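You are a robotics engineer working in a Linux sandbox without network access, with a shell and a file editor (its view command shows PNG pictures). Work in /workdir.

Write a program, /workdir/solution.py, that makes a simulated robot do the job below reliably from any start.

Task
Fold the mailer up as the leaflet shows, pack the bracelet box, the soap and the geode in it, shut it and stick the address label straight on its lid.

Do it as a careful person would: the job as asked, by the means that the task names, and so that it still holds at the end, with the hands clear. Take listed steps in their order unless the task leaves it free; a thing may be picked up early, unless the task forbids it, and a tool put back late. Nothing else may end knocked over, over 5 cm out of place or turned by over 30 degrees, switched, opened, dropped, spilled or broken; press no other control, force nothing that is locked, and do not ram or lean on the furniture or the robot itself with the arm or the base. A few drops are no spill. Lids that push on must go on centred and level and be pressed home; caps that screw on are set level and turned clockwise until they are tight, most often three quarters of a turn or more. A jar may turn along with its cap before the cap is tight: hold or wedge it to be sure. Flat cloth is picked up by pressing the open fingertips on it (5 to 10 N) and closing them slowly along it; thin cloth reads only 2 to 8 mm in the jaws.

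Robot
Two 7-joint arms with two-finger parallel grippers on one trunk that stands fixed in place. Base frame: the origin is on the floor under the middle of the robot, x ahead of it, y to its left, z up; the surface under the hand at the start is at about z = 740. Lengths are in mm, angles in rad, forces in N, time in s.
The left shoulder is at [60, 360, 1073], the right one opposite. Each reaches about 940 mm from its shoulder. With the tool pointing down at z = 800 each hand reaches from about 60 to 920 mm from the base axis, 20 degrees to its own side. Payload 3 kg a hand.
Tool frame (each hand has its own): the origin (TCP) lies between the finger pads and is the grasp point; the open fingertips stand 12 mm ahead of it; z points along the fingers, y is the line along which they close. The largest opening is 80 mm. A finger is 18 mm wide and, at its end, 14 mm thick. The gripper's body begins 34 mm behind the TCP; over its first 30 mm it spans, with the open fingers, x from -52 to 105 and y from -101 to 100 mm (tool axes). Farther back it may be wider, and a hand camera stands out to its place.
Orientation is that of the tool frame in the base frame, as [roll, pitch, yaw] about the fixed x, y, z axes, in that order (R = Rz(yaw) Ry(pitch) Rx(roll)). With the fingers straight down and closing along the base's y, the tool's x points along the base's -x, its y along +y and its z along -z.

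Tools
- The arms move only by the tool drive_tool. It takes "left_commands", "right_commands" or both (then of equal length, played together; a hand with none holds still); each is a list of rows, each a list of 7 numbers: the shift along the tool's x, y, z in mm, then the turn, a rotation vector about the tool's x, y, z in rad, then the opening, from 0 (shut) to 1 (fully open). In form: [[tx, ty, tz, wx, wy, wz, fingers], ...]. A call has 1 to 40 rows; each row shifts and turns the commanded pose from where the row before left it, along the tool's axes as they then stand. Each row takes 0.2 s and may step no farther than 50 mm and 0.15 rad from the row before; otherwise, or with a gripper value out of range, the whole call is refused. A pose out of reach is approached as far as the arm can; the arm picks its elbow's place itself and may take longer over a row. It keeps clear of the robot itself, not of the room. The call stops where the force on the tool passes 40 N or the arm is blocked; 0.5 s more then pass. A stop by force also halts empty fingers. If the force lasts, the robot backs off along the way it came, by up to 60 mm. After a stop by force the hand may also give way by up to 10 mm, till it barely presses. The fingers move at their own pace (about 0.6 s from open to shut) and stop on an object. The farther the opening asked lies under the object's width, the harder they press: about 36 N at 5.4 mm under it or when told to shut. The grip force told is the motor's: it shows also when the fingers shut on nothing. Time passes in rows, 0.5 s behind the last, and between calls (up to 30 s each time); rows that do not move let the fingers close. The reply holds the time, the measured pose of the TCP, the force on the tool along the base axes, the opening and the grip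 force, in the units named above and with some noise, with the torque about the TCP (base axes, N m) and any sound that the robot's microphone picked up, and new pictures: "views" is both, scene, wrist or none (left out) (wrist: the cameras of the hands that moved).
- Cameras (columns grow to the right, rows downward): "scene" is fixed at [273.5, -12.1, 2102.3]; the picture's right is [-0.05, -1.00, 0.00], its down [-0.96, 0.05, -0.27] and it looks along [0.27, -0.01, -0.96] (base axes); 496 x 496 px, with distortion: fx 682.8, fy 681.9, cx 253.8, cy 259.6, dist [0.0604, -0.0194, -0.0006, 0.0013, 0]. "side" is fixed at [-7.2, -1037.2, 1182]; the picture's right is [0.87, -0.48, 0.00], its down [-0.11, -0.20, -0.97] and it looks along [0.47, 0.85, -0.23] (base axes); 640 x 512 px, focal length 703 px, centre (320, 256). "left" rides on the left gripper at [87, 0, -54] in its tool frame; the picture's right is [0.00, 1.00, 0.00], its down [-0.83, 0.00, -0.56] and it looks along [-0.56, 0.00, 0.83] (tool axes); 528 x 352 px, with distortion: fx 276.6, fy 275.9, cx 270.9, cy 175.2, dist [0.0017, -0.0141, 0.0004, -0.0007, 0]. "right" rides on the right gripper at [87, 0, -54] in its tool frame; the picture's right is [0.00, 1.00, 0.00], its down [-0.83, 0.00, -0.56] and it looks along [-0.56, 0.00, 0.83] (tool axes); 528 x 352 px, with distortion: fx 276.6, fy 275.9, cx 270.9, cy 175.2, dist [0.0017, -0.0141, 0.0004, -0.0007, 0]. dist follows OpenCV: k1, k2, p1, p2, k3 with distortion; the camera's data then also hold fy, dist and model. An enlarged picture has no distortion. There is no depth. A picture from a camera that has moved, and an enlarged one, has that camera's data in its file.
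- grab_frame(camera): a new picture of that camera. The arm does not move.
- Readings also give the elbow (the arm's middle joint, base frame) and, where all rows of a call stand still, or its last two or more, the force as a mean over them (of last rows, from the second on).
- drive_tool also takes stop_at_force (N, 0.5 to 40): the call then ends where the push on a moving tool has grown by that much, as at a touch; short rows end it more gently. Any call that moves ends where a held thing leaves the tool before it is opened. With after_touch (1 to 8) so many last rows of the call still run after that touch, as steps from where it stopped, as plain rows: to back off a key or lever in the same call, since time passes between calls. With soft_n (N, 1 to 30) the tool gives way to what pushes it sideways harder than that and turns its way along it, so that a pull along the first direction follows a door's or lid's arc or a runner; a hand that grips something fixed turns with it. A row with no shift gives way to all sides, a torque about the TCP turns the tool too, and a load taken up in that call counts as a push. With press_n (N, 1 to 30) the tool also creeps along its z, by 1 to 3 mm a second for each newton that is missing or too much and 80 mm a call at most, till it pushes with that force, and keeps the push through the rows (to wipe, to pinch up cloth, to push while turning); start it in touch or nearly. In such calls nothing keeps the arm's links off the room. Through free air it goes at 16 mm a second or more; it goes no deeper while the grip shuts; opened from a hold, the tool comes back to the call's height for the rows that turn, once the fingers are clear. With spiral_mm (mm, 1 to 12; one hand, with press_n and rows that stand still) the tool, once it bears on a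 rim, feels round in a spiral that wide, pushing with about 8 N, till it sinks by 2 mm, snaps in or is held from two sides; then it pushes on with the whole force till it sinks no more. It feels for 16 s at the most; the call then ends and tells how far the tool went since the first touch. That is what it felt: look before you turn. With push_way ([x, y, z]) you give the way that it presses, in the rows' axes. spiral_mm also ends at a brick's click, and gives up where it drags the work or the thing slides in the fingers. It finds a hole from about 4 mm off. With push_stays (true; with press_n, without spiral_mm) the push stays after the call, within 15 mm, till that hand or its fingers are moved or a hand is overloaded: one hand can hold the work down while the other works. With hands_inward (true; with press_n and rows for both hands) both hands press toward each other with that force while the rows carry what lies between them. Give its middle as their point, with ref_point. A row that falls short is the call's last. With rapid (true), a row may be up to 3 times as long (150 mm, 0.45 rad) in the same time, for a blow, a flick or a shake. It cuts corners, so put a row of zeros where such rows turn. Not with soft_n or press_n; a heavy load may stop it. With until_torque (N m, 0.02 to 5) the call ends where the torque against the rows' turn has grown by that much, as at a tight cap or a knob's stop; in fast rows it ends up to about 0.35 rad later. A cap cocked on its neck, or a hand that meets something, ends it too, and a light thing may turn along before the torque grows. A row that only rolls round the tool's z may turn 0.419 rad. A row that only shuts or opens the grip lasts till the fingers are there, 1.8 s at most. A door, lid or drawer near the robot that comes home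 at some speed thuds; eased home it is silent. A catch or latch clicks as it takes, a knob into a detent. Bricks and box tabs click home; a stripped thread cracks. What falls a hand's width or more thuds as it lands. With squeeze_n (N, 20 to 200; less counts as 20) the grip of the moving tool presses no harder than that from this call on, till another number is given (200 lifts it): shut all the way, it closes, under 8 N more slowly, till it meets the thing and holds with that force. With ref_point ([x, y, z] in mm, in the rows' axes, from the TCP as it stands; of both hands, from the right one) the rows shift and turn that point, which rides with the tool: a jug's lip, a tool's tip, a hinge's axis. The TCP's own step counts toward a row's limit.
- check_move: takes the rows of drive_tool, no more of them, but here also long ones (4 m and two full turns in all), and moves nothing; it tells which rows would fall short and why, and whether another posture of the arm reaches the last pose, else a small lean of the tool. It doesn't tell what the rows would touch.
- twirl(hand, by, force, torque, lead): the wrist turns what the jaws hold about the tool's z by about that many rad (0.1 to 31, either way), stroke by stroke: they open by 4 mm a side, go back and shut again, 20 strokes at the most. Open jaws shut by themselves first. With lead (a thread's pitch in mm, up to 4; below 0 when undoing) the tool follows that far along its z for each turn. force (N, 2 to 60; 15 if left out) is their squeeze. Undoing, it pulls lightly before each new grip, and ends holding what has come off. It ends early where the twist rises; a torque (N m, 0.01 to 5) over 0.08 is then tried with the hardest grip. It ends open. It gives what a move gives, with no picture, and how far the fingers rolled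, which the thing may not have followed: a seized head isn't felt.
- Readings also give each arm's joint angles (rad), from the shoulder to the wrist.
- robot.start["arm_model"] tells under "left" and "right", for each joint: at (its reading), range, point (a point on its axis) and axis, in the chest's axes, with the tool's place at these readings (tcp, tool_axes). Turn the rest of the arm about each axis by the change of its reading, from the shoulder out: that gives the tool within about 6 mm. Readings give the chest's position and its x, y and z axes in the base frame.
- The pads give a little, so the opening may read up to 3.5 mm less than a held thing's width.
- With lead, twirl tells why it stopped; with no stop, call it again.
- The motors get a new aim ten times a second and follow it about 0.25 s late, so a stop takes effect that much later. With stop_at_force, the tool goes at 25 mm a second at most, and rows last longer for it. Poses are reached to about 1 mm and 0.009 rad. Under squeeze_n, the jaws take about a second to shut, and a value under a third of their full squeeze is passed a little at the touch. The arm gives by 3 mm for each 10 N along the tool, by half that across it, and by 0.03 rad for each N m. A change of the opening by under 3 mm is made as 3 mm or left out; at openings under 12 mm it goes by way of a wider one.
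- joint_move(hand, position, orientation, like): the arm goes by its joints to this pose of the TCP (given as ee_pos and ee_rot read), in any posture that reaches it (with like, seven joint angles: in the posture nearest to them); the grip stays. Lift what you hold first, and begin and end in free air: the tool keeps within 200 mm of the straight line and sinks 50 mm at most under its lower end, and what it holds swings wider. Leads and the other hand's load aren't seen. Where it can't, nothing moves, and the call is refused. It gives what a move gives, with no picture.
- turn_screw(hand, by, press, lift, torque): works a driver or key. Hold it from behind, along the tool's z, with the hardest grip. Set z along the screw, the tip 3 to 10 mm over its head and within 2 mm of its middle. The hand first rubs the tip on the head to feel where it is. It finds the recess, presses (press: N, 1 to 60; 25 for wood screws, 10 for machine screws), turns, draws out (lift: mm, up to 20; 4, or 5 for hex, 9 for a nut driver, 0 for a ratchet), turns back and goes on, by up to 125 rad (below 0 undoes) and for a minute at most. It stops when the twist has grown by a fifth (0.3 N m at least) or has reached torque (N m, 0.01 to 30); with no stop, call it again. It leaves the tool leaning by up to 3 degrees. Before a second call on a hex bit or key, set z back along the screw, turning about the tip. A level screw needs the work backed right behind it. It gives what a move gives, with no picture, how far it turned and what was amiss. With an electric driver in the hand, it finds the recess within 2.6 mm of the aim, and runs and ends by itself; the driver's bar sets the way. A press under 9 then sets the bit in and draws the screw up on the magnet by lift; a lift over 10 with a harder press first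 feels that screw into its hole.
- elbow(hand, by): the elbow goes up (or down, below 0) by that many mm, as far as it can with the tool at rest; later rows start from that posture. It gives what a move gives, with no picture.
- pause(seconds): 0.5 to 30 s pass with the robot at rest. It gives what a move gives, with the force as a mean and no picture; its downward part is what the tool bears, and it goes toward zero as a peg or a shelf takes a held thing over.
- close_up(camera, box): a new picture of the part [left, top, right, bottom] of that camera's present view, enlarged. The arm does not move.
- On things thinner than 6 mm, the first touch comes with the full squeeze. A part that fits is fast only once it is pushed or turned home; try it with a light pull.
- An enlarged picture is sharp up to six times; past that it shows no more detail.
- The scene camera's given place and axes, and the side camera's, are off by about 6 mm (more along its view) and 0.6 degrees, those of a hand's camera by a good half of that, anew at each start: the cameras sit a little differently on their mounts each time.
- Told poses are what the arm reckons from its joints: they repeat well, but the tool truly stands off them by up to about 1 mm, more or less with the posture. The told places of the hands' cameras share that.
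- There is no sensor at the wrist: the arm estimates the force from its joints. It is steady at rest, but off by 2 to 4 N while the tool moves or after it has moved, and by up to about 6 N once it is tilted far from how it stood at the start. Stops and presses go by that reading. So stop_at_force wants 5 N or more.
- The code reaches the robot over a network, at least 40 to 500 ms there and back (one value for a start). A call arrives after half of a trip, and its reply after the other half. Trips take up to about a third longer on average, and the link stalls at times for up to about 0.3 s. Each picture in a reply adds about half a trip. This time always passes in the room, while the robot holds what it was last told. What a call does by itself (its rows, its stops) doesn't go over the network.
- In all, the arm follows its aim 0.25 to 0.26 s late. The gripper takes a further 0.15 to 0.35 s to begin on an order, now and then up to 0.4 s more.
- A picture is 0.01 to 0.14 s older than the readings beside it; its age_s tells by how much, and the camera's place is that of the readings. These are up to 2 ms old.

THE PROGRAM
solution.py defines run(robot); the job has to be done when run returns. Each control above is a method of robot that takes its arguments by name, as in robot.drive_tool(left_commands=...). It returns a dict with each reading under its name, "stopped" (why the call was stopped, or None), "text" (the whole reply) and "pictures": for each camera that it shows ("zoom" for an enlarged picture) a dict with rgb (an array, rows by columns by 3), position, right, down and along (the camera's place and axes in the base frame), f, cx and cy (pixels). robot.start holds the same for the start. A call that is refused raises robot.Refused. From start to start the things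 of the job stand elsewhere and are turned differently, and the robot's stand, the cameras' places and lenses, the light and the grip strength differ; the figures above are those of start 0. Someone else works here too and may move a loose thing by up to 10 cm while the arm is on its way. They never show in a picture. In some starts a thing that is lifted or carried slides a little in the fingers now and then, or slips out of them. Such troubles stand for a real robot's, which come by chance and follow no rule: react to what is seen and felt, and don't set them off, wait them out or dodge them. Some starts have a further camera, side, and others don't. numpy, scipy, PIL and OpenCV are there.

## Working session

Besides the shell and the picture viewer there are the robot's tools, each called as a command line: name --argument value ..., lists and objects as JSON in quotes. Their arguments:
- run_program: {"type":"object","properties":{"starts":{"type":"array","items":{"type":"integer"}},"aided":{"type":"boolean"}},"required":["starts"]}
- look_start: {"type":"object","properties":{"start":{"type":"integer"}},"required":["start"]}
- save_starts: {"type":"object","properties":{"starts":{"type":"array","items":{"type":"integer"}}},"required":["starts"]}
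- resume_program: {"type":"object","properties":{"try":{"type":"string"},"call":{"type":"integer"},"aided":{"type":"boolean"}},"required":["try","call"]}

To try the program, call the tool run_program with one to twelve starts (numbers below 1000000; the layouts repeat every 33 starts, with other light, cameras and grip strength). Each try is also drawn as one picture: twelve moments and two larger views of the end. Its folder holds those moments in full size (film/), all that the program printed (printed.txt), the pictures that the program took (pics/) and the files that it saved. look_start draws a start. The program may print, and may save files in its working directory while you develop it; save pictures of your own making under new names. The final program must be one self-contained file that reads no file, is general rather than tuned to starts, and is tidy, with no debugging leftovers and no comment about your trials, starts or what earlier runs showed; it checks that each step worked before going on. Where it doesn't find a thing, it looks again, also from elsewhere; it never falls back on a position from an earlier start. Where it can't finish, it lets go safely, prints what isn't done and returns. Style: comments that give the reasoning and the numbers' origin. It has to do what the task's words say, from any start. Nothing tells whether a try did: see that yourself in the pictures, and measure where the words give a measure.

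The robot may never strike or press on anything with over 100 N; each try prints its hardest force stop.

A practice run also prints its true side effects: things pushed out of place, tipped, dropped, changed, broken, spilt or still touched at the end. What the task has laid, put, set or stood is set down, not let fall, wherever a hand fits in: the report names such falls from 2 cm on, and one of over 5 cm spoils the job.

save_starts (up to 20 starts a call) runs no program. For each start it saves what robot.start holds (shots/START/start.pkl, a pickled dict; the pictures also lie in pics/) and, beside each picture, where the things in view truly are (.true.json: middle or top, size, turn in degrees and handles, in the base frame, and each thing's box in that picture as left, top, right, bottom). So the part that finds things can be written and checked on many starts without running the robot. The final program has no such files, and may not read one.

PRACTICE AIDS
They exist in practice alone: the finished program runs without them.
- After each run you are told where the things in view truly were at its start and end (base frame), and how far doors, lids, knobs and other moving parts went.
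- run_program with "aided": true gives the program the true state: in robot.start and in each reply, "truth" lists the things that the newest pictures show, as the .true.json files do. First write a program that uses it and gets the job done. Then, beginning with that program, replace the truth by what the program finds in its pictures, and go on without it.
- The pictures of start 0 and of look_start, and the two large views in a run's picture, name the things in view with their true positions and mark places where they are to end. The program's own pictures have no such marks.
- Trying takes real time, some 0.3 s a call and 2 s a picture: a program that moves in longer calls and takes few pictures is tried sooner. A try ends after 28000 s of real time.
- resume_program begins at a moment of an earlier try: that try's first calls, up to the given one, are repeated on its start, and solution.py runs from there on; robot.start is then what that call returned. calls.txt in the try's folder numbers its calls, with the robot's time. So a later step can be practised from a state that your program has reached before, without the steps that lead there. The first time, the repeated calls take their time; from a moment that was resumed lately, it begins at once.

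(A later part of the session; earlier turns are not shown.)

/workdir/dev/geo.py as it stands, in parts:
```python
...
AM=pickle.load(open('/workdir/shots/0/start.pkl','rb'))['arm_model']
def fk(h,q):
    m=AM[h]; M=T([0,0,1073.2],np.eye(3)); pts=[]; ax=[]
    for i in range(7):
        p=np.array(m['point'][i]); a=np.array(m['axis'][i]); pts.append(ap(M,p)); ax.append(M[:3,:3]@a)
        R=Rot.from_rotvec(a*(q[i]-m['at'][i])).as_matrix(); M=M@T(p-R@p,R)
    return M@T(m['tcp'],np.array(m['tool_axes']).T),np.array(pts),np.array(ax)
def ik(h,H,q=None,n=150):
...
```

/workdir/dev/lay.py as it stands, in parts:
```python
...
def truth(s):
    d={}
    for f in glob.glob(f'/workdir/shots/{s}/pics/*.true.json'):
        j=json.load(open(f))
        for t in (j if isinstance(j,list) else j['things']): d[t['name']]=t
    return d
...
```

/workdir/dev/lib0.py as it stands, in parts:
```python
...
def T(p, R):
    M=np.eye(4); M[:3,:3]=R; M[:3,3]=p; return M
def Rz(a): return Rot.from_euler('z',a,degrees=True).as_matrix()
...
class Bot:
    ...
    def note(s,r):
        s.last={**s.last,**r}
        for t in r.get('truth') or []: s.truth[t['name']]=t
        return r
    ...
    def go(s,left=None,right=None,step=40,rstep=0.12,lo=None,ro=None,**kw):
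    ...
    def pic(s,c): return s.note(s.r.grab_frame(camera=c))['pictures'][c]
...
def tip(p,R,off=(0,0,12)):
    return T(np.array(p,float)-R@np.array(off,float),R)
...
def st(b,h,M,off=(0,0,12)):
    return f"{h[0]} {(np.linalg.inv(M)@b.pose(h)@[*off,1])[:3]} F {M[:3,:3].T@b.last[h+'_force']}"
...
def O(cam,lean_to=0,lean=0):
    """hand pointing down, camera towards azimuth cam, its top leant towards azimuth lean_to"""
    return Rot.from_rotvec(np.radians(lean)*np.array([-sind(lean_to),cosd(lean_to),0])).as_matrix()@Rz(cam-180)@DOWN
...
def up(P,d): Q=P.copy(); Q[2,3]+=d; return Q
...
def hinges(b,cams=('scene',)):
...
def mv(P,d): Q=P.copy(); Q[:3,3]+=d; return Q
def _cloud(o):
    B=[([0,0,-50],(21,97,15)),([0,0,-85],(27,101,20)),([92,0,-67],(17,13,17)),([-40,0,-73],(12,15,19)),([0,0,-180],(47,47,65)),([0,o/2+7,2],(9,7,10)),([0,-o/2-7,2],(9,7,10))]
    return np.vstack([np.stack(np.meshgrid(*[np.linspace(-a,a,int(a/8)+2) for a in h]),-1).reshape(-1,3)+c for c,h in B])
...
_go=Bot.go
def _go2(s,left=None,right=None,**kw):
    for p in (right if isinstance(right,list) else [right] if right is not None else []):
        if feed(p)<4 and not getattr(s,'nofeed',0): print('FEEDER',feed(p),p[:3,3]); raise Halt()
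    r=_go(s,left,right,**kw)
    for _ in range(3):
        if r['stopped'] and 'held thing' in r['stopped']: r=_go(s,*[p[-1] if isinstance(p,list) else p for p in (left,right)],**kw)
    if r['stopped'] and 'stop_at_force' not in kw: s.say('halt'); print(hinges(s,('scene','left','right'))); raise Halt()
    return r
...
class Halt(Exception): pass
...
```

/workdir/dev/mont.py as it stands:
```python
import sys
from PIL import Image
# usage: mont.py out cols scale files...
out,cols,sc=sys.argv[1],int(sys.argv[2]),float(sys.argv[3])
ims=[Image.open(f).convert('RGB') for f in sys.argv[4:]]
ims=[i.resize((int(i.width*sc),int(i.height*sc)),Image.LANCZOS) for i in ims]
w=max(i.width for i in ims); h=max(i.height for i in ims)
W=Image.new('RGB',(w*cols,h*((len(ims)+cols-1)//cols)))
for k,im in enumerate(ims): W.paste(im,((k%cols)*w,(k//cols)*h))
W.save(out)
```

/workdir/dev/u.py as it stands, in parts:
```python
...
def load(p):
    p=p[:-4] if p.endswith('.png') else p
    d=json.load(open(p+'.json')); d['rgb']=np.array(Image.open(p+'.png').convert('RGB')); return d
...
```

```bash
cd /workdir; cat dev/e22.py; ls runs | tail -5; diff <(cat dev/lib0.py dev/e22.py) solution.py && echo same
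```

```text
def exp(robot):
    b=Bot(robot); b.open=dict(left=0,right=.38); b.nofeed=1; M=b.M=T([584,44,740],Rz(-91))
    Lb=T([752,-299,815],Rz(6))
    def rep(t,F=Lb,z=(134,170,394,350)):
        b.note(robot.close_up(camera='left',box=list(z))); l=b.truth['address label']
        print(t,st(b,'right',F),b.last['right_opening'],b.last['right_grip_force'],(np.linalg.inv(F)@[*l['centre'],1])[:3],l['size'],l['yaw'],l['tilt'],l['foot_top_z'])
    G=lambda x,z: Lb@tip([x,0,z],O(-90,180,55))
    b.go(left=up(b.cmd['left'],120),right=up(b.cmd['right'],100))
    b.go(right=[Lb@tip([-120,0,120],O(-90)),G(-70,70),G(-50,10)],ro=24,left=[M@tip([-100,50,220],O(180,180,55)),M@tip([0,110,200],O(180,180,55)),Lb@tip([-15,130,80],O(90,90,55))])
    b.go(left=Lb@tip([-15,80,12],O(90,90,55)),step=20); rep('before')
    b.go(right=G(-11,3),step=6); rep('at')
    b.go(right=G(-11,3),ro=0,squeeze_n=20); rep('shut')
    b.go(right=G(-13,10),step=3); rep('up10'); b.go(right=G(-18,20),step=3); rep('up20'); b.go(right=G(-25,40),step=5); rep('up40')
    b.pic('right')
053_start17
054_start17
055_start17
056_start17
057_start17
same
```

resume_program --try "057_start17" --call 487 --aided true

```text
start 17: the program ran to its end; ended at 738 s after 15 calls; force stops 0; side effects: order label is still touched; picture: runs/058_start17/film.png
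truly, at the start (base frame, mm): mailer middle [602.0, 39.0, 741.0], turned -107.0 degrees; bracelet box middle [584.0, 470.0, 749.0], turned 92.0 degrees; mailer inside top [606.0, 38.0, 743.0], turned -107.0 degrees; soap middle [590.0, 311.0, 749.0], turned 177.0 degrees; geode middle [851.0, 270.0, 749.0], turned -89.0 degrees; address label middle [752.0, -299.0, 815.0], turned -84.0 degrees; mailer right front ear middle [490.0, -45.0, 741.0], turned to -0.0 degrees (shut 90.0, open 0.0); mailer right wall top middle [556.0, -109.0, 741.0], turned to 0.0 degrees (shut 90.0, open 0.0); mailer right outer wall middle [565.0, -78.0, 741.0], turned to -0.0 degrees (shut 90.0, open 0.0); mailer right inner wall middle [546.0, -139.0, 741.0], turned to 0.0 degrees (shut 90.0, open 0.0); mailer front wall middle [523.0, 64.0, 741.0], turned to 0.0 degrees (shut 90.0, open 0.0); mailer right back ear middle [646.0, -94.0, 741.0], turned to 0.0 degrees (shut 90.0, open 0.0); mailer left front ear middle [558.0, 172.0, 741.0], turned to -0.0 degrees (shut 90.0, open 0.0); mailer left inner wall middle [658.0, 217.0, 741.0], turned to 0.0 degrees (shut 90.0, open 0.0); candle cup middle [572.0, 656.0, 754.0], turned 90.0 degrees; mailer left wall top middle [648.0, 187.0, 741.0], turned to 0.0 degrees (shut 90.0, open 0.0)
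truly, at the end (base frame, mm): bracelet box middle [588.0, 76.0, 752.0], turned 89.0 degrees; soap middle [699.0, 430.0, 749.0], turned 177.0 degrees; geode middle [712.0, 171.0, 749.0], turned 35.0 degrees; address label middle [736.0, -300.0, 848.0], turned -84.0 degrees; label feeder middle [811.0, -292.0, 777.0], turned -84.0 degrees; mailer right wall top middle [582.0, -46.0, 799.0], turned to 92.7 degrees (shut 90.0, open 0.0); mailer right outer wall middle [582.0, -49.0, 771.0], turned to 89.5 degrees (shut 90.0, open 0.0); mailer right inner wall middle [582.0, -42.0, 771.0], turned to 86.6 degrees (shut 90.0, open 0.0); mailer right lid wing middle [583.0, -38.0, 777.0], turned to 89.6 degrees (shut 90.0, open 0.0); mailer back wall middle [637.0, 43.0, 771.0], turned to 91.1 degrees (shut 90.0, open 0.0); mailer lid middle [584.0, 44.0, 798.0], turned to 90.4 degrees (shut 90.0, open 0.0); mailer tuck flap middle [533.0, 45.0, 771.0], turned to 90.0 degrees (shut 90.0, open 0.0); mailer front wall middle [530.0, 45.0, 770.0], turned to 89.4 degrees (shut 90.0, open 0.0); ribbon spool middle [1027.0, -340.0, 754.0], turned 90.0 degrees; mailer left lid wing middle [586.0, 127.0, 777.0], turned to 88.9 degrees (shut 90.0, open 0.0); mailer left wall top middle [586.0, 135.0, 799.0], turned to 93.0 degrees (shut 90.0, open 0.0)
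truly, parts that move: mailer right front ear turns from 90 (shut) to 0 (open) degrees: -0 at the start, -0 to -0 on the way, -0 at the end; mailer right wall top turns from 90 (shut) to 0 (open) degrees: 0 at the start, 0 to 92.7 on the way, 92.7 at the end; mailer right outer wall turns from 90 (shut) to 0 (open) degrees: -0 at the start, -0 to 89.5 on the way, 89.5 at the end; mailer right inner wall turns from 90 (shut) to 0 (open) degrees: 0 at the start, 0 to 86.6 on the way, 86.6 at the end; mailer front wall turns from 90 (shut) to 0 (open) degrees: 0 at the start, 0 to 89.9 on the way, 89.4 at the end; mailer right back ear turns from 90 (shut) to 0 (open) degrees: 0 at the start, 0 to 0 on the way, 0 at the end; mailer left front ear turns from 90 (shut) to 0 (open) degrees: -0 at the start, -0 to -0 on the way, -0 at the end; mailer left inner wall turns from 90 (shut) to 0 (open) degrees: 0 at the start, 0 to 86.2 on the way, 86.2 at the end
before r [-50.1   0.7  11.2] F [-2.8 -2.3 -2.4] 24.1 0.1 [0. 0. 0.] [88.0, 46.0, 0.0] -84.0 0 [815.0, 816.0]
at r [-11.2   0.5   4. ] F [-3.1 -1.7 -3.1] 24.1 0.1 [0. 0. 0.] [88.0, 46.0, 0.0] -84.0 0 [815.0, 816.0]
shut r [-11.2   0.2   4.1] F [-2.7 -1.1 -3.5] 0.3 19.5 [0. 0. 5.] [88.0, 46.0, 0.0] -84.0 4 [815.0, 826.0]
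up10 r [-13.3   0.3  10.5] F [-2.5 -1.6 -3.9] 0.3 20.0 [-1.9  1.2  8. ] [88.0, 46.0, 0.0] -84.0 16 [815.0, 832.0]
up20 r [-18.8   0.2  20.9] F [-2.3 -0.8 -3.9] 0.3 19.5 [-9.   0.9 14. ] [88.0, 46.0, 0.0] -84.0 36 [815.0, 842.0]
up40 r [-25.2  -0.2  41.2] F [-1.5 -1.5 -3.5] 0.3 18.8 [-16.    0.7  33. ] [88.0, 46.0, 0.0] -84.0 37 [834.0, 863.0]
```

```bash
cd /workdir; ls runs/058_start17 runs/058_start17/pics; cat runs/058_start17/calls.txt | tail -20; python3 dev/mont.py /tmp/m.png 3 0.9 $(ls runs/058_start17/pics/*zoom*.png | tail -6)
```

```text
runs/058_start17:
calls.txt
film
film.png
pics
printed.txt
solution.py

runs/058_start17/pics:
552_right.json
552_right.png
556_zoom.json
556_zoom.png
558_zoom.json
558_zoom.png
561_zoom.json
561_zoom.png
563_zoom.json
563_zoom.png
565_zoom.json
565_zoom.png
567_zoom.json
567_zoom.png
568_right.json
568_right.png
483 706.3 s grab_frame
484 712.2 s pause
485 713.9 s drive_tool
486 714.2 s grab_frame
487 714.6 s grab_frame
488 716.1 s drive_tool
489 724.3 s drive_tool
490 726.1 s drive_tool
491 726.3 s close_up
492 729.4 s drive_tool
493 729.6 s close_up
494 731.1 s drive_tool
495 731.4 s close_up
496 732.9 s drive_tool
497 733.1 s close_up
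498 734.8 s drive_tool
499 735.1 s close_up
500 737.0 s drive_tool
501 737.2 s close_up
502 737.6 s grab_frame
```

View /tmp/m.png

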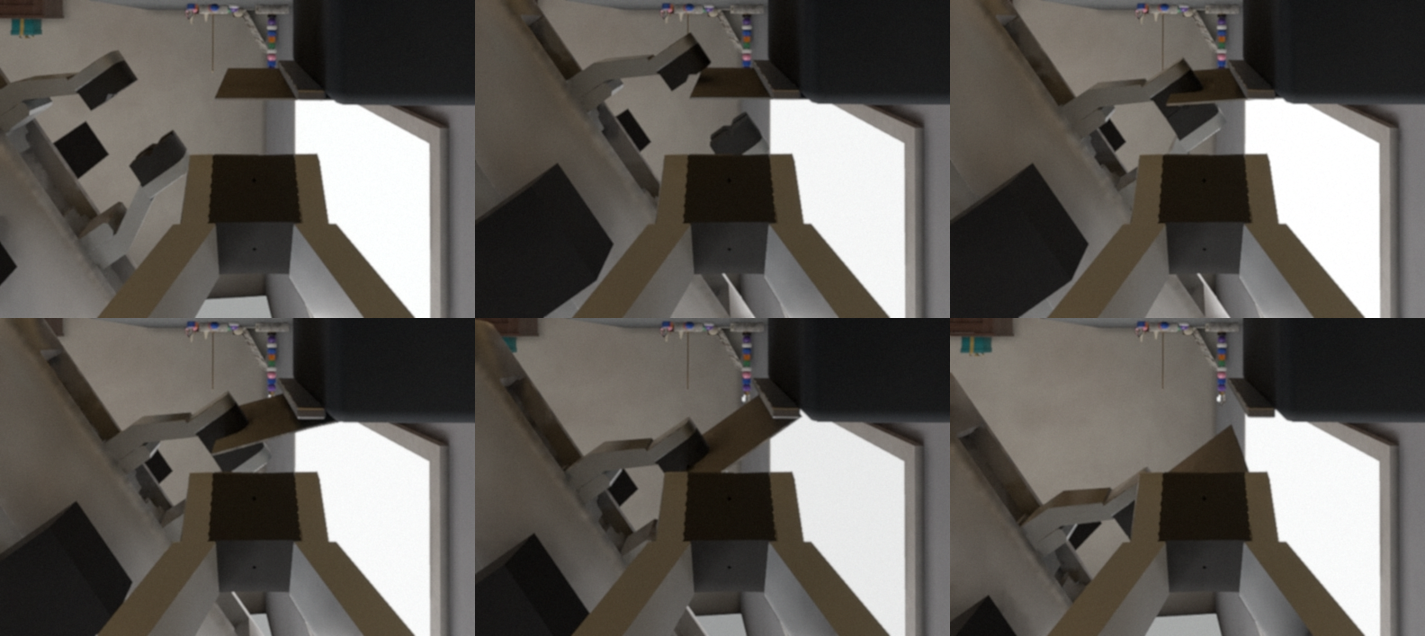

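```bash
cd /workdir
python3 dev/mont.py /tmp/m.png 2 1.3 runs/058_start17/pics/568_right.png runs/058_start17/pics/567_zoom.png; cat runs/058_start17/pics/568_right.true.json 2>/dev/null | head -50; python3 - <<'E'
import json,glob
for f in ['shots/17/pics/000_scene.true.json']+glob.glob('shots/17/pics/*scene*true*'):
    try: d=json.load(open(f))
    except Exception as e: continue
    for t in (d if isinstance(d,list) else d.get('things',d)):
        if 'label' in t['name'] or t['name'] in('mailer','mailer lid'): print(t)
    break
E
```

```text
{'name': 'mailer', 'centre': [602.0, 39.0, 741.0], 'size': [186.0, 108.0, 3.0], 'yaw': -107.0, 'tilt': 0, 'foot_top_z': [740.0, 743.0], 'box': [219, 257, 306, 323]}
{'name': 'address label', 'centre': [752.0, -299.0, 815.0], 'size': [88.0, 46.0, 0.0], 'yaw': -84.0, 'tilt': 0, 'foot_top_z': [815.0, 816.0], 'box': [323, 137, 363, 174]}
```

View /tmp/m.png

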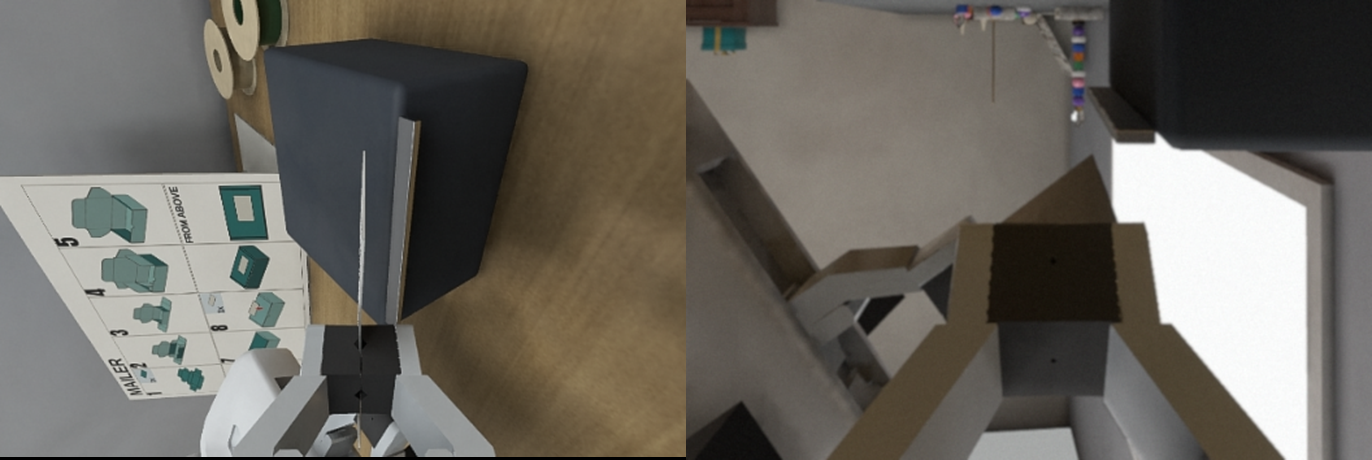

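```bash
cd /workdir; cat > dev/e23.py <<'E'
def exp(robot):
    b=Bot(robot); b.open=dict(left=0,right=0); b.nofeed=1; M=b.M=T([584,44,740],Rz(-91))
    F=M@T([12,2,60.5],np.eye(3))
    def rep(t,z=(134,60,394,240)):
        b.note(robot.close_up(camera='left',box=list(z))); l=b.truth['address label']
        print(t,st(b,'right',F),b.last['right_opening'],(np.linalg.inv(F)@[*l['centre'],1])[:3],l['size'],l['yaw'],l['tilt'],l['foot_top_z'])
    G=lambda v,z,p=35: F@tip([0,v,z],O(0,-90,90-p))
    b.go(left=[up(b.cmd['left'],100)]); b.go(left=[M@tip([-100,50,220],O(180,180,55)),F@tip([-150,0,50],O(180,180,60))])
    b.go(left=F@tip([-115,0,-25],O(180,180,60)),step=20)
    b.go(right=[mv(b.cmd['right'],[-20,0,60]),G(-6,90),G(-6,35)]); rep('above')
    b.go(right=G(-6,21),step=3); rep('touch')
    b.go(right=[G(-7,17),G(-9,13)],step=2); rep('low')
    b.go(right=G(-8,18),ro=13,step=2); rep('open')
    b.go(right=G(-14,18),step=2); rep('back6')
    b.go(right=G(-22,18),step=2); rep('back14')
    b.go(right=G(-32,19),step=2); rep('back24')
    b.go(right=G(-50,22),step=4); rep('back42')
    b.go(right=G(-70,50),step=10); rep('away'); b.pic('right'); print(hinges(b))
E
cat dev/lib0.py dev/e23.py > solution.py
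```

```text
(no output)
```

resume_program --try "058_start17" --call 502 --aided true

```text
start 17: the program ran to its end; ended at 747 s after 6 calls; force stops 1, the hardest at 103 N; side effects: order label is still touched; picture: runs/059_start17/film.png
truly, at the start (base frame, mm): mailer middle [602.0, 39.0, 741.0], turned -107.0 degrees; bracelet box middle [584.0, 470.0, 749.0], turned 92.0 degrees; mailer inside top [606.0, 38.0, 743.0], turned -107.0 degrees; soap middle [590.0, 311.0, 749.0], turned 177.0 degrees; geode middle [851.0, 270.0, 749.0], turned -89.0 degrees; address label middle [752.0, -299.0, 815.0], turned -84.0 degrees; mailer right front ear middle [490.0, -45.0, 741.0], turned to -0.0 degrees (shut 90.0, open 0.0); mailer right wall top middle [556.0, -109.0, 741.0], turned to 0.0 degrees (shut 90.0, open 0.0); mailer right outer wall middle [565.0, -78.0, 741.0], turned to -0.0 degrees (shut 90.0, open 0.0); mailer right inner wall middle [546.0, -139.0, 741.0], turned to 0.0 degrees (shut 90.0, open 0.0); mailer front wall middle [523.0, 64.0, 741.0], turned to 0.0 degrees (shut 90.0, open 0.0); mailer right back ear middle [646.0, -94.0, 741.0], turned to 0.0 degrees (shut 90.0, open 0.0); mailer left front ear middle [558.0, 172.0, 741.0], turned to -0.0 degrees (shut 90.0, open 0.0); mailer left inner wall middle [658.0, 217.0, 741.0], turned to 0.0 degrees (shut 90.0, open 0.0); candle cup middle [572.0, 656.0, 754.0], turned 90.0 degrees; mailer left wall top middle [648.0, 187.0, 741.0], turned to 0.0 degrees (shut 90.0, open 0.0)
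truly, at the end (base frame, mm): mailer middle [584.0, 44.0, 741.0], turned -91.0 degrees; soap middle [699.0, 430.0, 749.0], turned 177.0 degrees; geode middle [712.0, 171.0, 749.0], turned 35.0 degrees; address label middle [736.0, -300.0, 848.0], turned -84.0 degrees; mailer left wall top middle [586.0, 135.0, 799.0], turned to 93.0 degrees (shut 90.0, open 0.0); mailer left outer wall middle [586.0, 138.0, 771.0], turned to 89.5 degrees (shut 90.0, open 0.0); mailer left lid wing middle [586.0, 127.0, 777.0], turned to 88.9 degrees (shut 90.0, open 0.0); mailer left inner wall middle [586.0, 131.0, 771.0], turned to 86.2 degrees (shut 90.0, open 0.0); mailer lid middle [584.0, 44.0, 798.0], turned to 90.4 degrees (shut 90.0, open 0.0); label feeder middle [811.0, -292.0, 777.0], turned -84.0 degrees; mailer tuck flap middle [533.0, 45.0, 771.0], turned to 90.0 degrees (shut 90.0, open 0.0); mailer back wall middle [637.0, 43.0, 771.0], turned to 91.1 degrees (shut 90.0, open 0.0); mailer front wall middle [530.0, 45.0, 770.0], turned to 89.4 degrees (shut 90.0, open 0.0); mailer right lid wing middle [583.0, -38.0, 777.0], turned to 89.6 degrees (shut 90.0, open 0.0); mailer right inner wall middle [582.0, -42.0, 771.0], turned to 86.6 degrees (shut 90.0, open 0.0); mailer right wall top middle [582.0, -46.0, 799.0], turned to 92.7 degrees (shut 90.0, open 0.0)
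truly, parts that move: mailer right front ear turns from 90 (shut) to 0 (open) degrees: -0 at the start, -0 to -0 on the way, -0 at the end; mailer right wall top turns from 90 (shut) to 0 (open) degrees: 0 at the start, 0 to 92.7 on the way, 92.7 at the end; mailer right outer wall turns from 90 (shut) to 0 (open) degrees: -0 at the start, -0 to 89.5 on the way, 89.5 at the end; mailer right inner wall turns from 90 (shut) to 0 (open) degrees: 0 at the start, 0 to 86.6 on the way, 86.6 at the end; mailer front wall turns from 90 (shut) to 0 (open) degrees: 0 at the start, 0 to 89.4 on the way, 89.4 at the end; mailer right back ear turns from 90 (shut) to 0 (open) degrees: 0 at the start, 0 to 0 on the way, 0 at the end; mailer left front ear turns from 90 (shut) to 0 (open) degrees: -0 at the start, -0 to -0 on the way, -0 at the end; mailer left inner wall turns from 90 (shut) to 0 (open) degrees: 0 at the start, 0 to 86.2 on the way, 86.2 at the end
STOP stopped in row 5 (left hand): the force on the tool passed its limit a
halt t 745.2 | l [587.6 164.6 799.3] F [2.  0.4 1.6] o 10.1 | r [ 717.1 -302.8  862.4] F [-1.6 -1.1 -2.7] o 0.3
B=91 F=89 L=90 li=86 lo=90 lt=93 lw=89 ri=87 rt=93 rw=90 tuck=90 [584,44,741 y-91 t0]
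```

```bash
cd /workdir; python3 - <<'E'
s=open('dev/lib0.py').read()
s=s.replace("    r=_go(s,left,right,**kw)\n    for _ in range(3):","""    for q in (left,right):
        for p in (q if isinstance(q,list) else [q] if q is not None else []):
            c=_cloud(0); c=c[c[:,2]<-20]
            if (c@p[2,:3]+p[2,3]).min()<738: print('TABLE',p[:3,3]); raise Halt()
    r=_go(s,left,right,**kw)
    for _ in range(3):""")
open('dev/lib0.py','w').write(s)
s=open('dev/e23.py').read()
s=s.replace("F@tip([-150,0,50],O(180,180,60))","F@tip([-120,0,90],O(180,180,60))").replace("F@tip([-115,0,-25],O(180,180,60))","F@tip([-50,0,54],O(180,180,60))").replace("(134,60,394,240)","(164,90,374,230)")
open('dev/e23.py','w').write(s)
E
cat dev/lib0.py dev/e23.py > solution.py
```

```text
(no output)
```

resume_program --try "058_start17" --call 502 --aided true

```text
start 17: the program ran to its end; ended at 766 s after 23 calls; force stops 0; side effects: order label is still touched; picture: runs/060_start17/film.png
truly, at the start (base frame, mm): mailer middle [602.0, 39.0, 741.0], turned -107.0 degrees; bracelet box middle [584.0, 470.0, 749.0], turned 92.0 degrees; mailer inside top [606.0, 38.0, 743.0], turned -107.0 degrees; soap middle [590.0, 311.0, 749.0], turned 177.0 degrees; geode middle [851.0, 270.0, 749.0], turned -89.0 degrees; address label middle [752.0, -299.0, 815.0], turned -84.0 degrees; mailer right front ear middle [490.0, -45.0, 741.0], turned to -0.0 degrees (shut 90.0, open 0.0); mailer right wall top middle [556.0, -109.0, 741.0], turned to 0.0 degrees (shut 90.0, open 0.0); mailer right outer wall middle [565.0, -78.0, 741.0], turned to -0.0 degrees (shut 90.0, open 0.0); mailer right inner wall middle [546.0, -139.0, 741.0], turned to 0.0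 degrees (shut 90.0, open 0.0); mailer front wall middle [523.0, 64.0, 741.0], turned to 0.0 degrees (shut 90.0, open 0.0); mailer right back ear middle [646.0, -94.0, 741.0], turned to 0.0 degrees (shut 90.0, open 0.0); mailer left front ear middle [558.0, 172.0, 741.0], turned to -0.0 degrees (shut 90.0, open 0.0); mailer left inner wall middle [658.0, 217.0, 741.0], turned to 0.0 degrees (shut 90.0, open 0.0); candle cup middle [572.0, 656.0, 754.0], turned 90.0 degrees; mailer left wall top middle [648.0, 187.0, 741.0], turned to 0.0 degrees (shut 90.0, open 0.0)
truly, at the end (base frame, mm): mailer middle [551.0, 41.0, 741.0], turned -96.0 degrees; soap middle [699.0, 430.0, 749.0], turned 177.0 degrees; geode middle [712.0, 171.0, 749.0], turned 35.0 degrees; address label middle [518.0, 33.0, 834.0], turned -91.0 degrees; mailer tuck flap middle [501.0, 46.0, 795.0], turned to 99.7 degrees (shut 90.0, open 0.0); mailer lid middle [552.0, 41.0, 810.0], turned to 77.2 degrees (shut 90.0, open 0.0); mailer left wall top middle [561.0, 131.0, 799.0], turned to 93.0 degrees (shut 90.0, open 0.0); mailer left lid wing middle [556.0, 123.0, 789.0], turned to 88.8 degrees (shut 90.0, open 0.0); mailer front wall middle [497.0, 47.0, 770.0], turned to 89.3 degrees (shut 90.0, open 0.0); mailer left outer wall middle [561.0, 134.0, 771.0], turned to 89.5 degrees (shut 90.0, open 0.0); mailer right lid wing middle [539.0, -40.0, 789.0], turned to 89.6 degrees (shut 90.0, open 0.0); mailer right wall top middle [541.0, -49.0, 799.0], turned to 92.7 degrees (shut 90.0, open 0.0); mailer back wall middle [604.0, 35.0, 771.0], turned to 91.2 degrees (shut 90.0, open 0.0); mailer right front ear middle [511.0, -45.0, 769.0], turned to 89.5 degrees (shut 90.0, open 0.0); mailer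 right inner wall middle [541.0, -45.0, 771.0], turned to 86.6 degrees (shut 90.0, open 0.0); mailer right outer wall middle [541.0, -52.0, 771.0], turned to 89.5 degrees (shut 90.0, open 0.0)
truly, parts that move: mailer right front ear turns from 90 (shut) to 0 (open) degrees: -0 at the start, -0 to 89.5 on the way, 89.5 at the end; mailer right wall top turns from 90 (shut) to 0 (open) degrees: 0 at the start, 0 to 92.7 on the way, 92.7 at the end; mailer right outer wall turns from 90 (shut) to 0 (open) degrees: -0 at the start, -0 to 89.5 on the way, 89.5 at the end; mailer right inner wall turns from 90 (shut) to 0 (open) degrees: 0 at the start, 0 to 86.6 on the way, 86.6 at the end; mailer front wall turns from 90 (shut) to 0 (open) degrees: 0 at the start, 0 to 89.4 on the way, 89.3 at the end; mailer right back ear turns from 90 (shut) to 0 (open) degrees: 0 at the start, 0 to 0 on the way, 0 at the end; mailer left front ear turns from 90 (shut) to 0 (open) degrees: -0 at the start, -0 to -0 on the way, -0 at the end; mailer left inner wall turns from 90 (shut) to 0 (open) degrees: 0 at the start, 0 to 86.3 on the way, 86.3 at the end
above r [ 0.7 -7.7 33.8] F [ 1.6 -0.7 -1.6] 0.3 [-0.1  2.2 25.5] [88.0, 46.0, 0.0] -90.0 37 [812.0, 841.0]
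touch r [ 0.4 -7.5 19.9] F [ 2.1 -0.5 -2. ] 0.3 [-0.1  3.2 13.5] [88.0, 46.0, 0.0] -90.0 32 [801.0, 826.0]
low r [  0.2 -10.3  11.8] F [ 2.8 -0.5 -1.2] 0.3 [-0.1  1.2  8.5] [88.0, 46.0, 0.0] -90.0 17 [801.0, 818.0]
open r [ 0.8 -9.8 17. ] F [ 1.9 -1.2 -3.2] 13.3 [ 0.  -2.8  9.5] [88.0, 46.0, 0.0] -91.0 18 [801.0, 819.0]
back6 r [  0.6 -14.8  17.5] F [ 2.3 -0.6 -1.1] 12.9 [ 0.1 -7.8  9.5] [88.0, 46.0, 0.0] -90.0 18 [801.0, 819.0]
back14 r [  0.5 -22.8  17.2] F [ 2.9 -0.5 -1.5] 12.9 [  0.2 -14.8   9.5] [88.0, 46.0, 0.0] -91.0 18 [801.0, 819.0]
back24 r [  0.6 -32.9  18.2] F [ 3.5 -2.  -1.5] 12.9 [  0.4 -25.8   9.5] [88.0, 46.0, 0.0] -91.0 19 [801.0, 820.0]
back42 r [  0.4 -51.5  20.6] F [ 2.6 -1.3 -2.7] 13.3 [ -0.3 -43.8  11.5] [88.0, 46.0, 0.0] -91.0 21 [802.0, 822.0]
away r [  0.6 -71.9  48.5] F [ 2.  -2.7 -1. ] 13.3 [  0.2 -67.8  33.5] [88.0, 46.0, 0.0] -91.0 52 [815.0, 853.0]
B=91 F=89 L=77 lo=90 lt=93 lw=89 rfe=90 ri=87 ro=90 rt=93 rw=90 tuck=100 [551,41,741 y-96 t0]
```

```bash
cd /workdir; python3 dev/mont.py /tmp/m.png 3 0.85 $(ls runs/060_start17/pics/*zoom*.png | tail -9); cat runs/060_start17/calls.txt | tail -24 | tr '\n' ';'
```

```text
502 737.6 s grab_frame;503 739.1 s drive_tool;504 743.2 s drive_tool;505 744.8 s drive_tool;506 748.1 s drive_tool;507 748.4 s close_up;508 750.3 s drive_tool;509 750.6 s close_up;510 752.7 s drive_tool;511 752.9 s close_up;512 754.4 s drive_tool;513 754.7 s close_up;514 756.1 s drive_tool;515 756.4 s close_up;516 758.1 s drive_tool;517 758.4 s close_up;518 760.4 s drive_tool;519 760.7 s close_up;520 762.6 s drive_tool;521 762.9 s close_up;522 764.6 s drive_tool;523 764.8 s close_up;524 765.2 s grab_frame;525 765.6 s grab_frame;
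```

View /tmp/m.png

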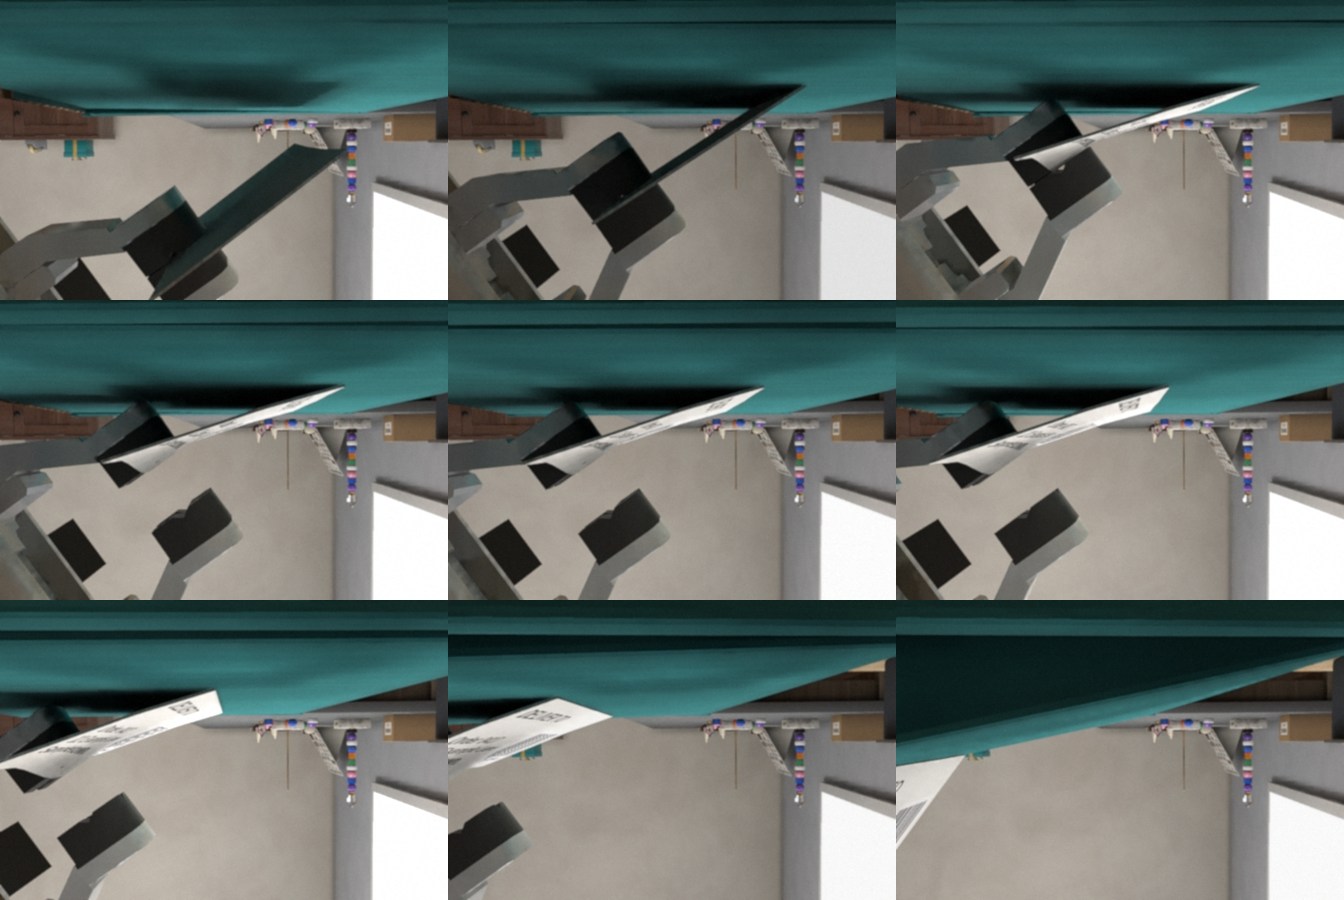

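```bash
cd /workdir; cat dev/geo.py; cat dev/u.py | head -40; cat dev/lay.py | head -30
```

```text
import numpy as np, cv2, pickle
from scipy.spatial import cKDTree
exec(open('/workdir/dev/u.py').read())
# panel: parent, hinge point, outward direction, outline (flat coordinates)
def panels():
    P={'base':(None,None,None,[(-93,-54),(93,-54),(93,54),(-93,54)]),
       'F':('base',(0,-54),(0,-1),[(-90.5,-54),(90.5,-54),(90.5,-111.5),(-90.5,-111.5)]),
       'B':('base',(0,54),(0,1),[(-90.5,54),(90.5,54),(90.5,111.5),(-90.5,111.5)]),
       'L':('B',(0,111.5),(0,1),[(-82.5,111.5),(82.5,111.5),(82.5,215.5),(-82.5,215.5)]),
       'tuck':('L',(0,215.5),(0,1),[(-77,215.5),(77,215.5),(77,245),(75.5,253),(71,260),(63,265.2),(53,266.8),(-53,266.8),(-63,265.2),(-71,260),(-75.5,253),(-77,245)])}
    for n,s in (('r',1),('l',-1)):
        m=lambda q:[(s*u,v) for u,v in q]
        ear=[(90,56.8),(135.2,56.8),(139.2,61),(139.2,93.5),(114.3,107.7),(90,109.3)]
        P[n+'be']=('B',(s*90,0),(s,0),m(ear)); P[n+'fe']=('F',(s*90,0),(s,0),m([(u,-v) for u,v in ear]))
        P[n+'w']=('L',(s*81.3,0),(s,0),m([(81.3,114),(89.7,115.2),(97.7,118.8),(105.4,124.5),(114.5,134),(123.5,146.5),(130.4,158.5),(130.4,191.5),(81.3,209.2)]))
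        P[n+'o']=('base',(s*93,0),(s,0),m([(93,-55.3),(151,-55.3),(151,55.3),(93,55.3)]))
        P[n+'t']=(n+'o',(s*151,0),(s,0),m([(151,-51.2),(158,-51),(158,51),(151,51.2)]))
        P[n+'i']=(n+'t',(s*158,0),(s,0),m([(158,-51),(213.2,-47.9),(213.2,47.9),(158,51)]))
    return P
PAN=panels()
def frames(A):
    F={}
    for n,(par,h,d,_) in PAN.items():
        if par is None: F[n]=np.eye(4); continue
        R=Rot.from_rotvec(np.cross([*d,0],[0,0,1])*np.radians(A.get(n,0))).as_matrix(); p=np.array([*h,1.5])
        F[n]=F[par]@T(p-R@p,R)
    return F
def ap(M,p): return np.asarray(p,float)@M[:3,:3].T+M[:3,3]
def _fill(q,st=3):
    q=np.array(q,np.float32); g=np.stack(np.meshgrid(np.arange(q[:,0].min(),q[:,0].max(),st*2),np.arange(q[:,1].min(),q[:,1].max(),st*2)),-1).reshape(-1,2)
    g=[p for p in g if cv2.pointPolygonTest(q,tuple(map(float,p)),False)>0]
    for a,b in zip(q,np.roll(q,-1,0)): g+=list(np.linspace(a,b,int(np.linalg.norm(b-a)/st)+2))
    return np.c_[np.array(g),np.full(len(g),1.5)]
PTS={n:_fill(p[3]) for n,p in PAN.items()}
def hand_boxes(o):
    B={'body':(T([0,0,-50],np.eye(3)),(21,97,15)),'body2':(T([0,0,-85],np.eye(3)),(27,101,20)),
       'cam':(T([92,0,-67],Ry(-34)),(13,13,13)),'stalk':(T([55,0,-90],Ry(-30)),(35,5,5)),'box':(T([-40,0,-73],np.eye(3)),(12,15,19)),
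       'lump':(T([3,-55,-135],np.eye(3)),(32,30,18))}
    for s in (1,-1):
        B['tip%+d'%s]=(T([0,s*(o/2+7),2],np.eye(3)),(9,7,10)); B['knuckle%+d'%s]=(T([0,s*(o/2+17),-24],np.eye(3)),(10,8,10))
    return B
LUMP=-1
def sdbox(M,h,p):
    q=np.abs((p-M[:3,3])@M[:3,:3])-h
def sdcap(a,b,r,p):
    d=b-a; t=np.clip((p-a)@d/(d@d),0,1); return np.linalg.norm(p-a-t[:,None]*d,axis=1)-r
def hand_sd(H,o,p):
    D={n:sdbox(H@M,np.array(h),p) for n,(M,h) in hand_boxes(o).items()}
    D['flange']=sdcap(ap(H,[0,0,-150]),ap(H,[0,0,-170]),43,p); D['wrist']=sdcap(ap(H,[0,0,-205]),ap(H,[0,0,-240]),47,p)
    return D
def hand_pts(H,o):
    out={}
    for n,(M,h) in hand_boxes(o).items():
        g=np.stack(np.meshgrid(*[np.linspace(-a,a,max(2,int(a/4)+1)) for a in h]),-1).reshape(-1,3); out[n]=ap(H@M,g)
    a=np.linspace(0,6.28,20)
    out['flange']=ap(H,[(r*np.cos(t),r*np.sin(t),z) for t in a for r,z in ((43,-115),(43,-140),(43,-170),(47,-200),(47,-240),(40,-285))])
    return out
def clear(H,o,A,skip=(),lim=8,table=True):
    """near pairs between a hand (mailer frame) and the blank / table"""
    F=frames(A); out=[]
    for n in PAN:
        for k,d in hand_sd(H,o,ap(F[n],PTS[n])).items():
            if d.min()-1.5<lim and not any(s in (n,k,k[:3]+':'+n) for s in skip): out.append((round(float(d.min()-1.5)),k,n))
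    if table:
        for k,p in hand_pts(H,o).items():
            if p[:,2].min()<lim and not k.startswith('tip'): out.append((round(float(p[:,2].min())),k,'table'))
    return sorted(out)
def hh(H1,o1,H2,o2):
    return min((round(float(d.min())),k,n) for n,p in hand_pts(H2,o2).items() for k,d in hand_sd(H1,o1,p).items())
AM=pickle.load(open('/workdir/shots/0/start.pkl','rb'))['arm_model']
def fk(h,q):
    m=AM[h]; M=T([0,0,1073.2],np.eye(3)); pts=[]; ax=[]
    for i in range(7):
        p=np.array(m['point'][i]); a=np.array(m['axis'][i]); pts.append(ap(M,p)); ax.append(M[:3,:3]@a)
        R=Rot.from_rotvec(a*(q[i]-m['at'][i])).as_matrix(); M=M@T(p-R@p,R)
    return M@T(m['tcp'],np.array(m['tool_axes']).T),np.array(pts),np.array(ax)
def ik(h,H,q=None,n=150):
    m=AM[h]; q=np.array(m['at'] if q is None else q); lo,hi=np.array(m['range']).T
    for i in range(n):
        M,p,a=fk(h,q); e=np.r_[(H[:3,3]-M[:3,3])/300,Rot.from_matrix(H[:3,:3]@M[:3,:3].T).as_rotvec()]
        if np.linalg.norm(e)<1e-3 and i>5: break
        J=np.r_[np.cross(a,M[:3,3]-p).T/300,a.T]; Ji=J.T@np.linalg.inv(J@J.T+1e-3*np.eye(6))
        c=(q-(lo+hi)/2)/((hi-lo)/2); dq=Ji@e-(np.eye(7)-Ji@J)@(c**5)*0.3
        q=np.clip(q+dq*min(1,.25/np.abs(dq).max()),lo,hi)
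    return q,np.linalg.norm(e)*300
def draw(A,hands,views=((0,2),(1,2),(0,1)),s=1.0,size=(520,380),c=(0,40,110)):
    F=frames(A); ims=[]
    for i,j in views:
        im=np.full((size[1],size[0],3),255,np.uint8)
        px=lambda p:np.c_[(p[:,i]-c[i])*s+size[0]/2,size[1]/2-(p[:,j]-c[j])*s].astype(np.int32)
        if j==2: y=int(size[1]/2+c[2]*s); cv2.line(im,(0,y),(size[0],y),(150,100,50),1)
        for n in PAN: cv2.polylines(im,[px(ap(F[n],np.c_[PAN[n][3],np.full(len(PAN[n][3]),1.5)]))],True,(0,140,140),2)
        for (H,o),col in zip(hands,((200,0,0),(0,0,200))):
            for p in hand_pts(H,o).values(): cv2.polylines(im,[cv2.convexHull(px(p))],True,col,1)
        ims.append(im)
    return np.hstack(ims)
import json, numpy as np, cv2
from PIL import Image
exec(open('/workdir/dev/lib0.py').read())
def load(p):
    p=p[:-4] if p.endswith('.png') else p
    d=json.load(open(p+'.json')); d['rgb']=np.array(Image.open(p+'.png').convert('RGB')); return d
def rect(pic,O,U,V,ur,vr,s):
    u,v=np.meshgrid(np.arange(ur[0],ur[1],1/s),np.arange(vr[1],vr[0],-1/s))
    P=np.array(O,float)+u[...,None]*np.array(U)+v[...,None]*np.array(V)
    q=project(pic,P).astype(np.float32)
    return cv2.remap(pic['rgb'],q[...,0],q[...,1],cv2.INTER_CUBIC)
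def grid(im,ur,vr,s,step=10,lab=20):
    im=im.copy(); o=im.copy()
    for u in range(int(np.ceil(ur[0]/step)*step),int(ur[1]),step):
        x=int(round((u-ur[0])*s)); cv2.line(o,(x,0),(x,im.shape[0]),(255,255,0),1)
        if u%lab==0: cv2.putText(im,str(u),(x-10,12),0,.4,(255,0,0),1);cv2.putText(o,str(u),(x-10,12),0,.4,(255,0,0),1)
    for v in range(int(np.ceil(vr[0]/step)*step),int(vr[1]),step):
        y=int(round((vr[1]-v)*s)); cv2.line(o,(0,y),(im.shape[1],y),(255,255,0),1)
        if v%lab==0: cv2.putText(im,str(v),(0,y+4),0,.4,(255,0,0),1);cv2.putText(o,str(v),(0,y+4),0,.4,(255,0,0),1)
    return cv2.addWeighted(im,.7,o,.3,0)
exec(open('/workdir/dev/geo.py').read())
import glob
def truth(s):
    d={}
    for f in glob.glob(f'/workdir/shots/{s}/pics/*.true.json'):
        j=json.load(open(f))
        for t in (j if isinstance(j,list) else j['things']): d[t['name']]=t
    return d
if __name__=='__main__':
    ims=[]
    for s in range(20):
        d=truth(s); p=load(f'/workdir/shots/{s}/pics/000_scene')
        im=rect(p,[0,0,740],[0,-1,0],[1,0,0],(-700,650),(200,1100),0.28); im=np.ascontiguousarray(im)
        for x in range(300,1100,100): cv2.line(im,(0,int((1100-x)*.28)),(6,int((1100-x)*.28)),(255,0,0),1)
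        cv2.putText(im,str(s),(10,14),0,.5,(255,0,0),2); ims.append(im)
        print(s,*[f"{n[:4]} {d[n]['centre'][0]:.0f},{d[n]['centre'][1]:.0f},{d[n]['yaw']:.0f} |" for n in ('mailer','address label','bracelet box','soap','geode') if n in d])
    Image.fromarray(np.vstack([np.hstack(ims[i:i+4]) for i in range(0,20,4)])).save('/workdir/pics/m.png')
```

```bash
cd /workdir; cat > /tmp/a.py <<'E'
exec(open('/workdir/dev/lay.py').read().split("if __name__")[0])
m=AM['right']; print(np.round(m['range'],2).tolist()); print(np.round(m['at'],2)); print(np.array(m['point'])); print(np.round(m['axis'],2).tolist()); print(m['tcp'])
def feas(h,H):
    best=None
    for q0 in (None,):
        q,e=ik(h,H,q0); lo,hi=np.array(AM[h]['range']).T; mg=np.minimum(q-lo,hi-q).min()
        _,p,_=fk(h,q)
    return '.' if e>1 else ('%d'%min(9,mg*10))
for s in range(20):
    d=truth(s)
    if 'address label' not in d: print(s,'no label'); continue
    l=d['address label']; Lb=T(l['centre'],Rz(l['yaw']+90))
    f=''.join(feas('right',Lb@tip([-11,0,3],O(-90,180,90-p))) for p in (33,42,50))
    f2=''.join(feas('right',Lb@tip([-11,0,3],O(90,180,90-p))) for p in (33,42,50))
    r=''.join(feas('right',Lb@tip([-18,-33,3],O(180,-90,90-p))) for p in (33,42,50))
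    r2=''.join(feas('right',Lb@tip([-18,-33,3],O(0,-90,90-p))) for p in (33,42,50))
    le=''.join(feas('right',Lb@tip([-18,33,3],O(180,90,90-p))) for p in (33,42,50))
    print(s,l['centre'][:2],l['yaw']+90,'front',f,f2,'side',r,r2,'left',le, '| mailer',d['mailer']['centre'][:2],d['mailer']['yaw'])
E
python3 /tmp/a.py
```

```text
[[-2.86, 2.86], [-1.73, 1.73], [-2.86, 2.86], [0.1, 3.04], [-2.86, 2.86], [-0.58, 3.12], [-3.65, 2.08]]
[ 0.2  0.2  0.1  1.9 -0.   1.   0.3]
[[  60.  -360.     0. ]
 [  60.  -360.     0. ]
 [ 127.7 -345.1  308.3]
 [ 204.8 -321.8  290.3]
 [ 555.9 -214.8  150.5]
 [ 555.9 -214.8  150.5]
 [ 639.8 -188.7   43.4]]
[[0.0, 0.0, 1.0], [-0.21, 0.98, 0.0], [0.21, 0.05, 0.98], [-0.29, 0.96, 0.02], [0.8, 0.25, -0.54], [-0.3, 0.96, 0.0], [-0.0, -0.0, -1.0]]
[639.7, -188.7, -56.6]
0 [613.0, -336.0] -2.0 front .12 ... side 998 334 left 999 | mailer [581.0, -15.0] -92.0
1 [671.0, -230.0] -31.0 front 999 123 side 888 046 left .67 | mailer [531.0, 26.0] -97.0
2 [732.0, -325.0] 30.0 front 014 664 side 357 ..0 left 999 | mailer [621.0, 59.0] -60.0
3 [691.0, -420.0] 37.0 front 116 999 side .57 .00 left 888 | mailer [609.0, -110.0] 108.0
4 [394.0, -357.0] 10.0 front ..0 ..0 side 543 321 left 322 | mailer [425.0, 66.0] -63.0
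5 [607.0, -365.0] 0.0 front .12 ... side 999 000 left 999 | mailer [522.0, -21.0] -102.0
6 [523.0, -281.0] -1.0 front 001 ... side 665 333 left 987 | mailer [565.0, 2.0] -112.0
7 [480.0, -433.0] -28.0 front 222 ... side 444 .22 left 876 | mailer [502.0, -34.0] -98.0
8 [522.0, -299.0] -12.0 front 233 ... side 555 333 left 998 | mailer [670.0, -34.0] 10.0
9 [578.0, -220.0] 9.0 front .02 ... side 988 000 left 999 | mailer [606.0, 107.0] -63.0
10 [742.0, -193.0] -39.0 front 999 ... side 977 256 left ... | mailer [602.0, 75.0] -100.0
11 [495.0, -317.0] -6.0 front 001 ... side 554 333 left 876 | mailer [619.0, -86.0] -68.0
12 [597.0, -401.0] 9.0 front .1. 113 side 999 000 left 887 | mailer [523.0, -6.0] -117.0
13 [699.0, -288.0] -22.0 front 686 .13 side 999 236 left 578 | mailer [595.0, 83.0] -90.0
14 [412.0, -292.0] 13.0 front ... ... side 543 211 left 433 | mailer [532.0, 33.0] -125.0
15 [591.0, -388.0] 31.0 front 000 666 side 999 111 left 666 | mailer [482.0, 2.0] -95.0
16 [648.0, -287.0] 7.0 front .10 ... side 999 00. left 999 | mailer [584.0, 39.0] -124.0
17 [752.0, -299.0] 6.0 front 001 ..1 side 788 ... left 789 | mailer [602.0, 39.0] -107.0
18 [558.0, -315.0] 0.0 front .01 ... side 877 000 left 988 | mailer [635.0, 41.0] -174.0
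19 [688.0, -344.0] 17.0 front 0.0 2.0 side 889 000 left 999 | mailer [553.0, -35.0] -100.0
```

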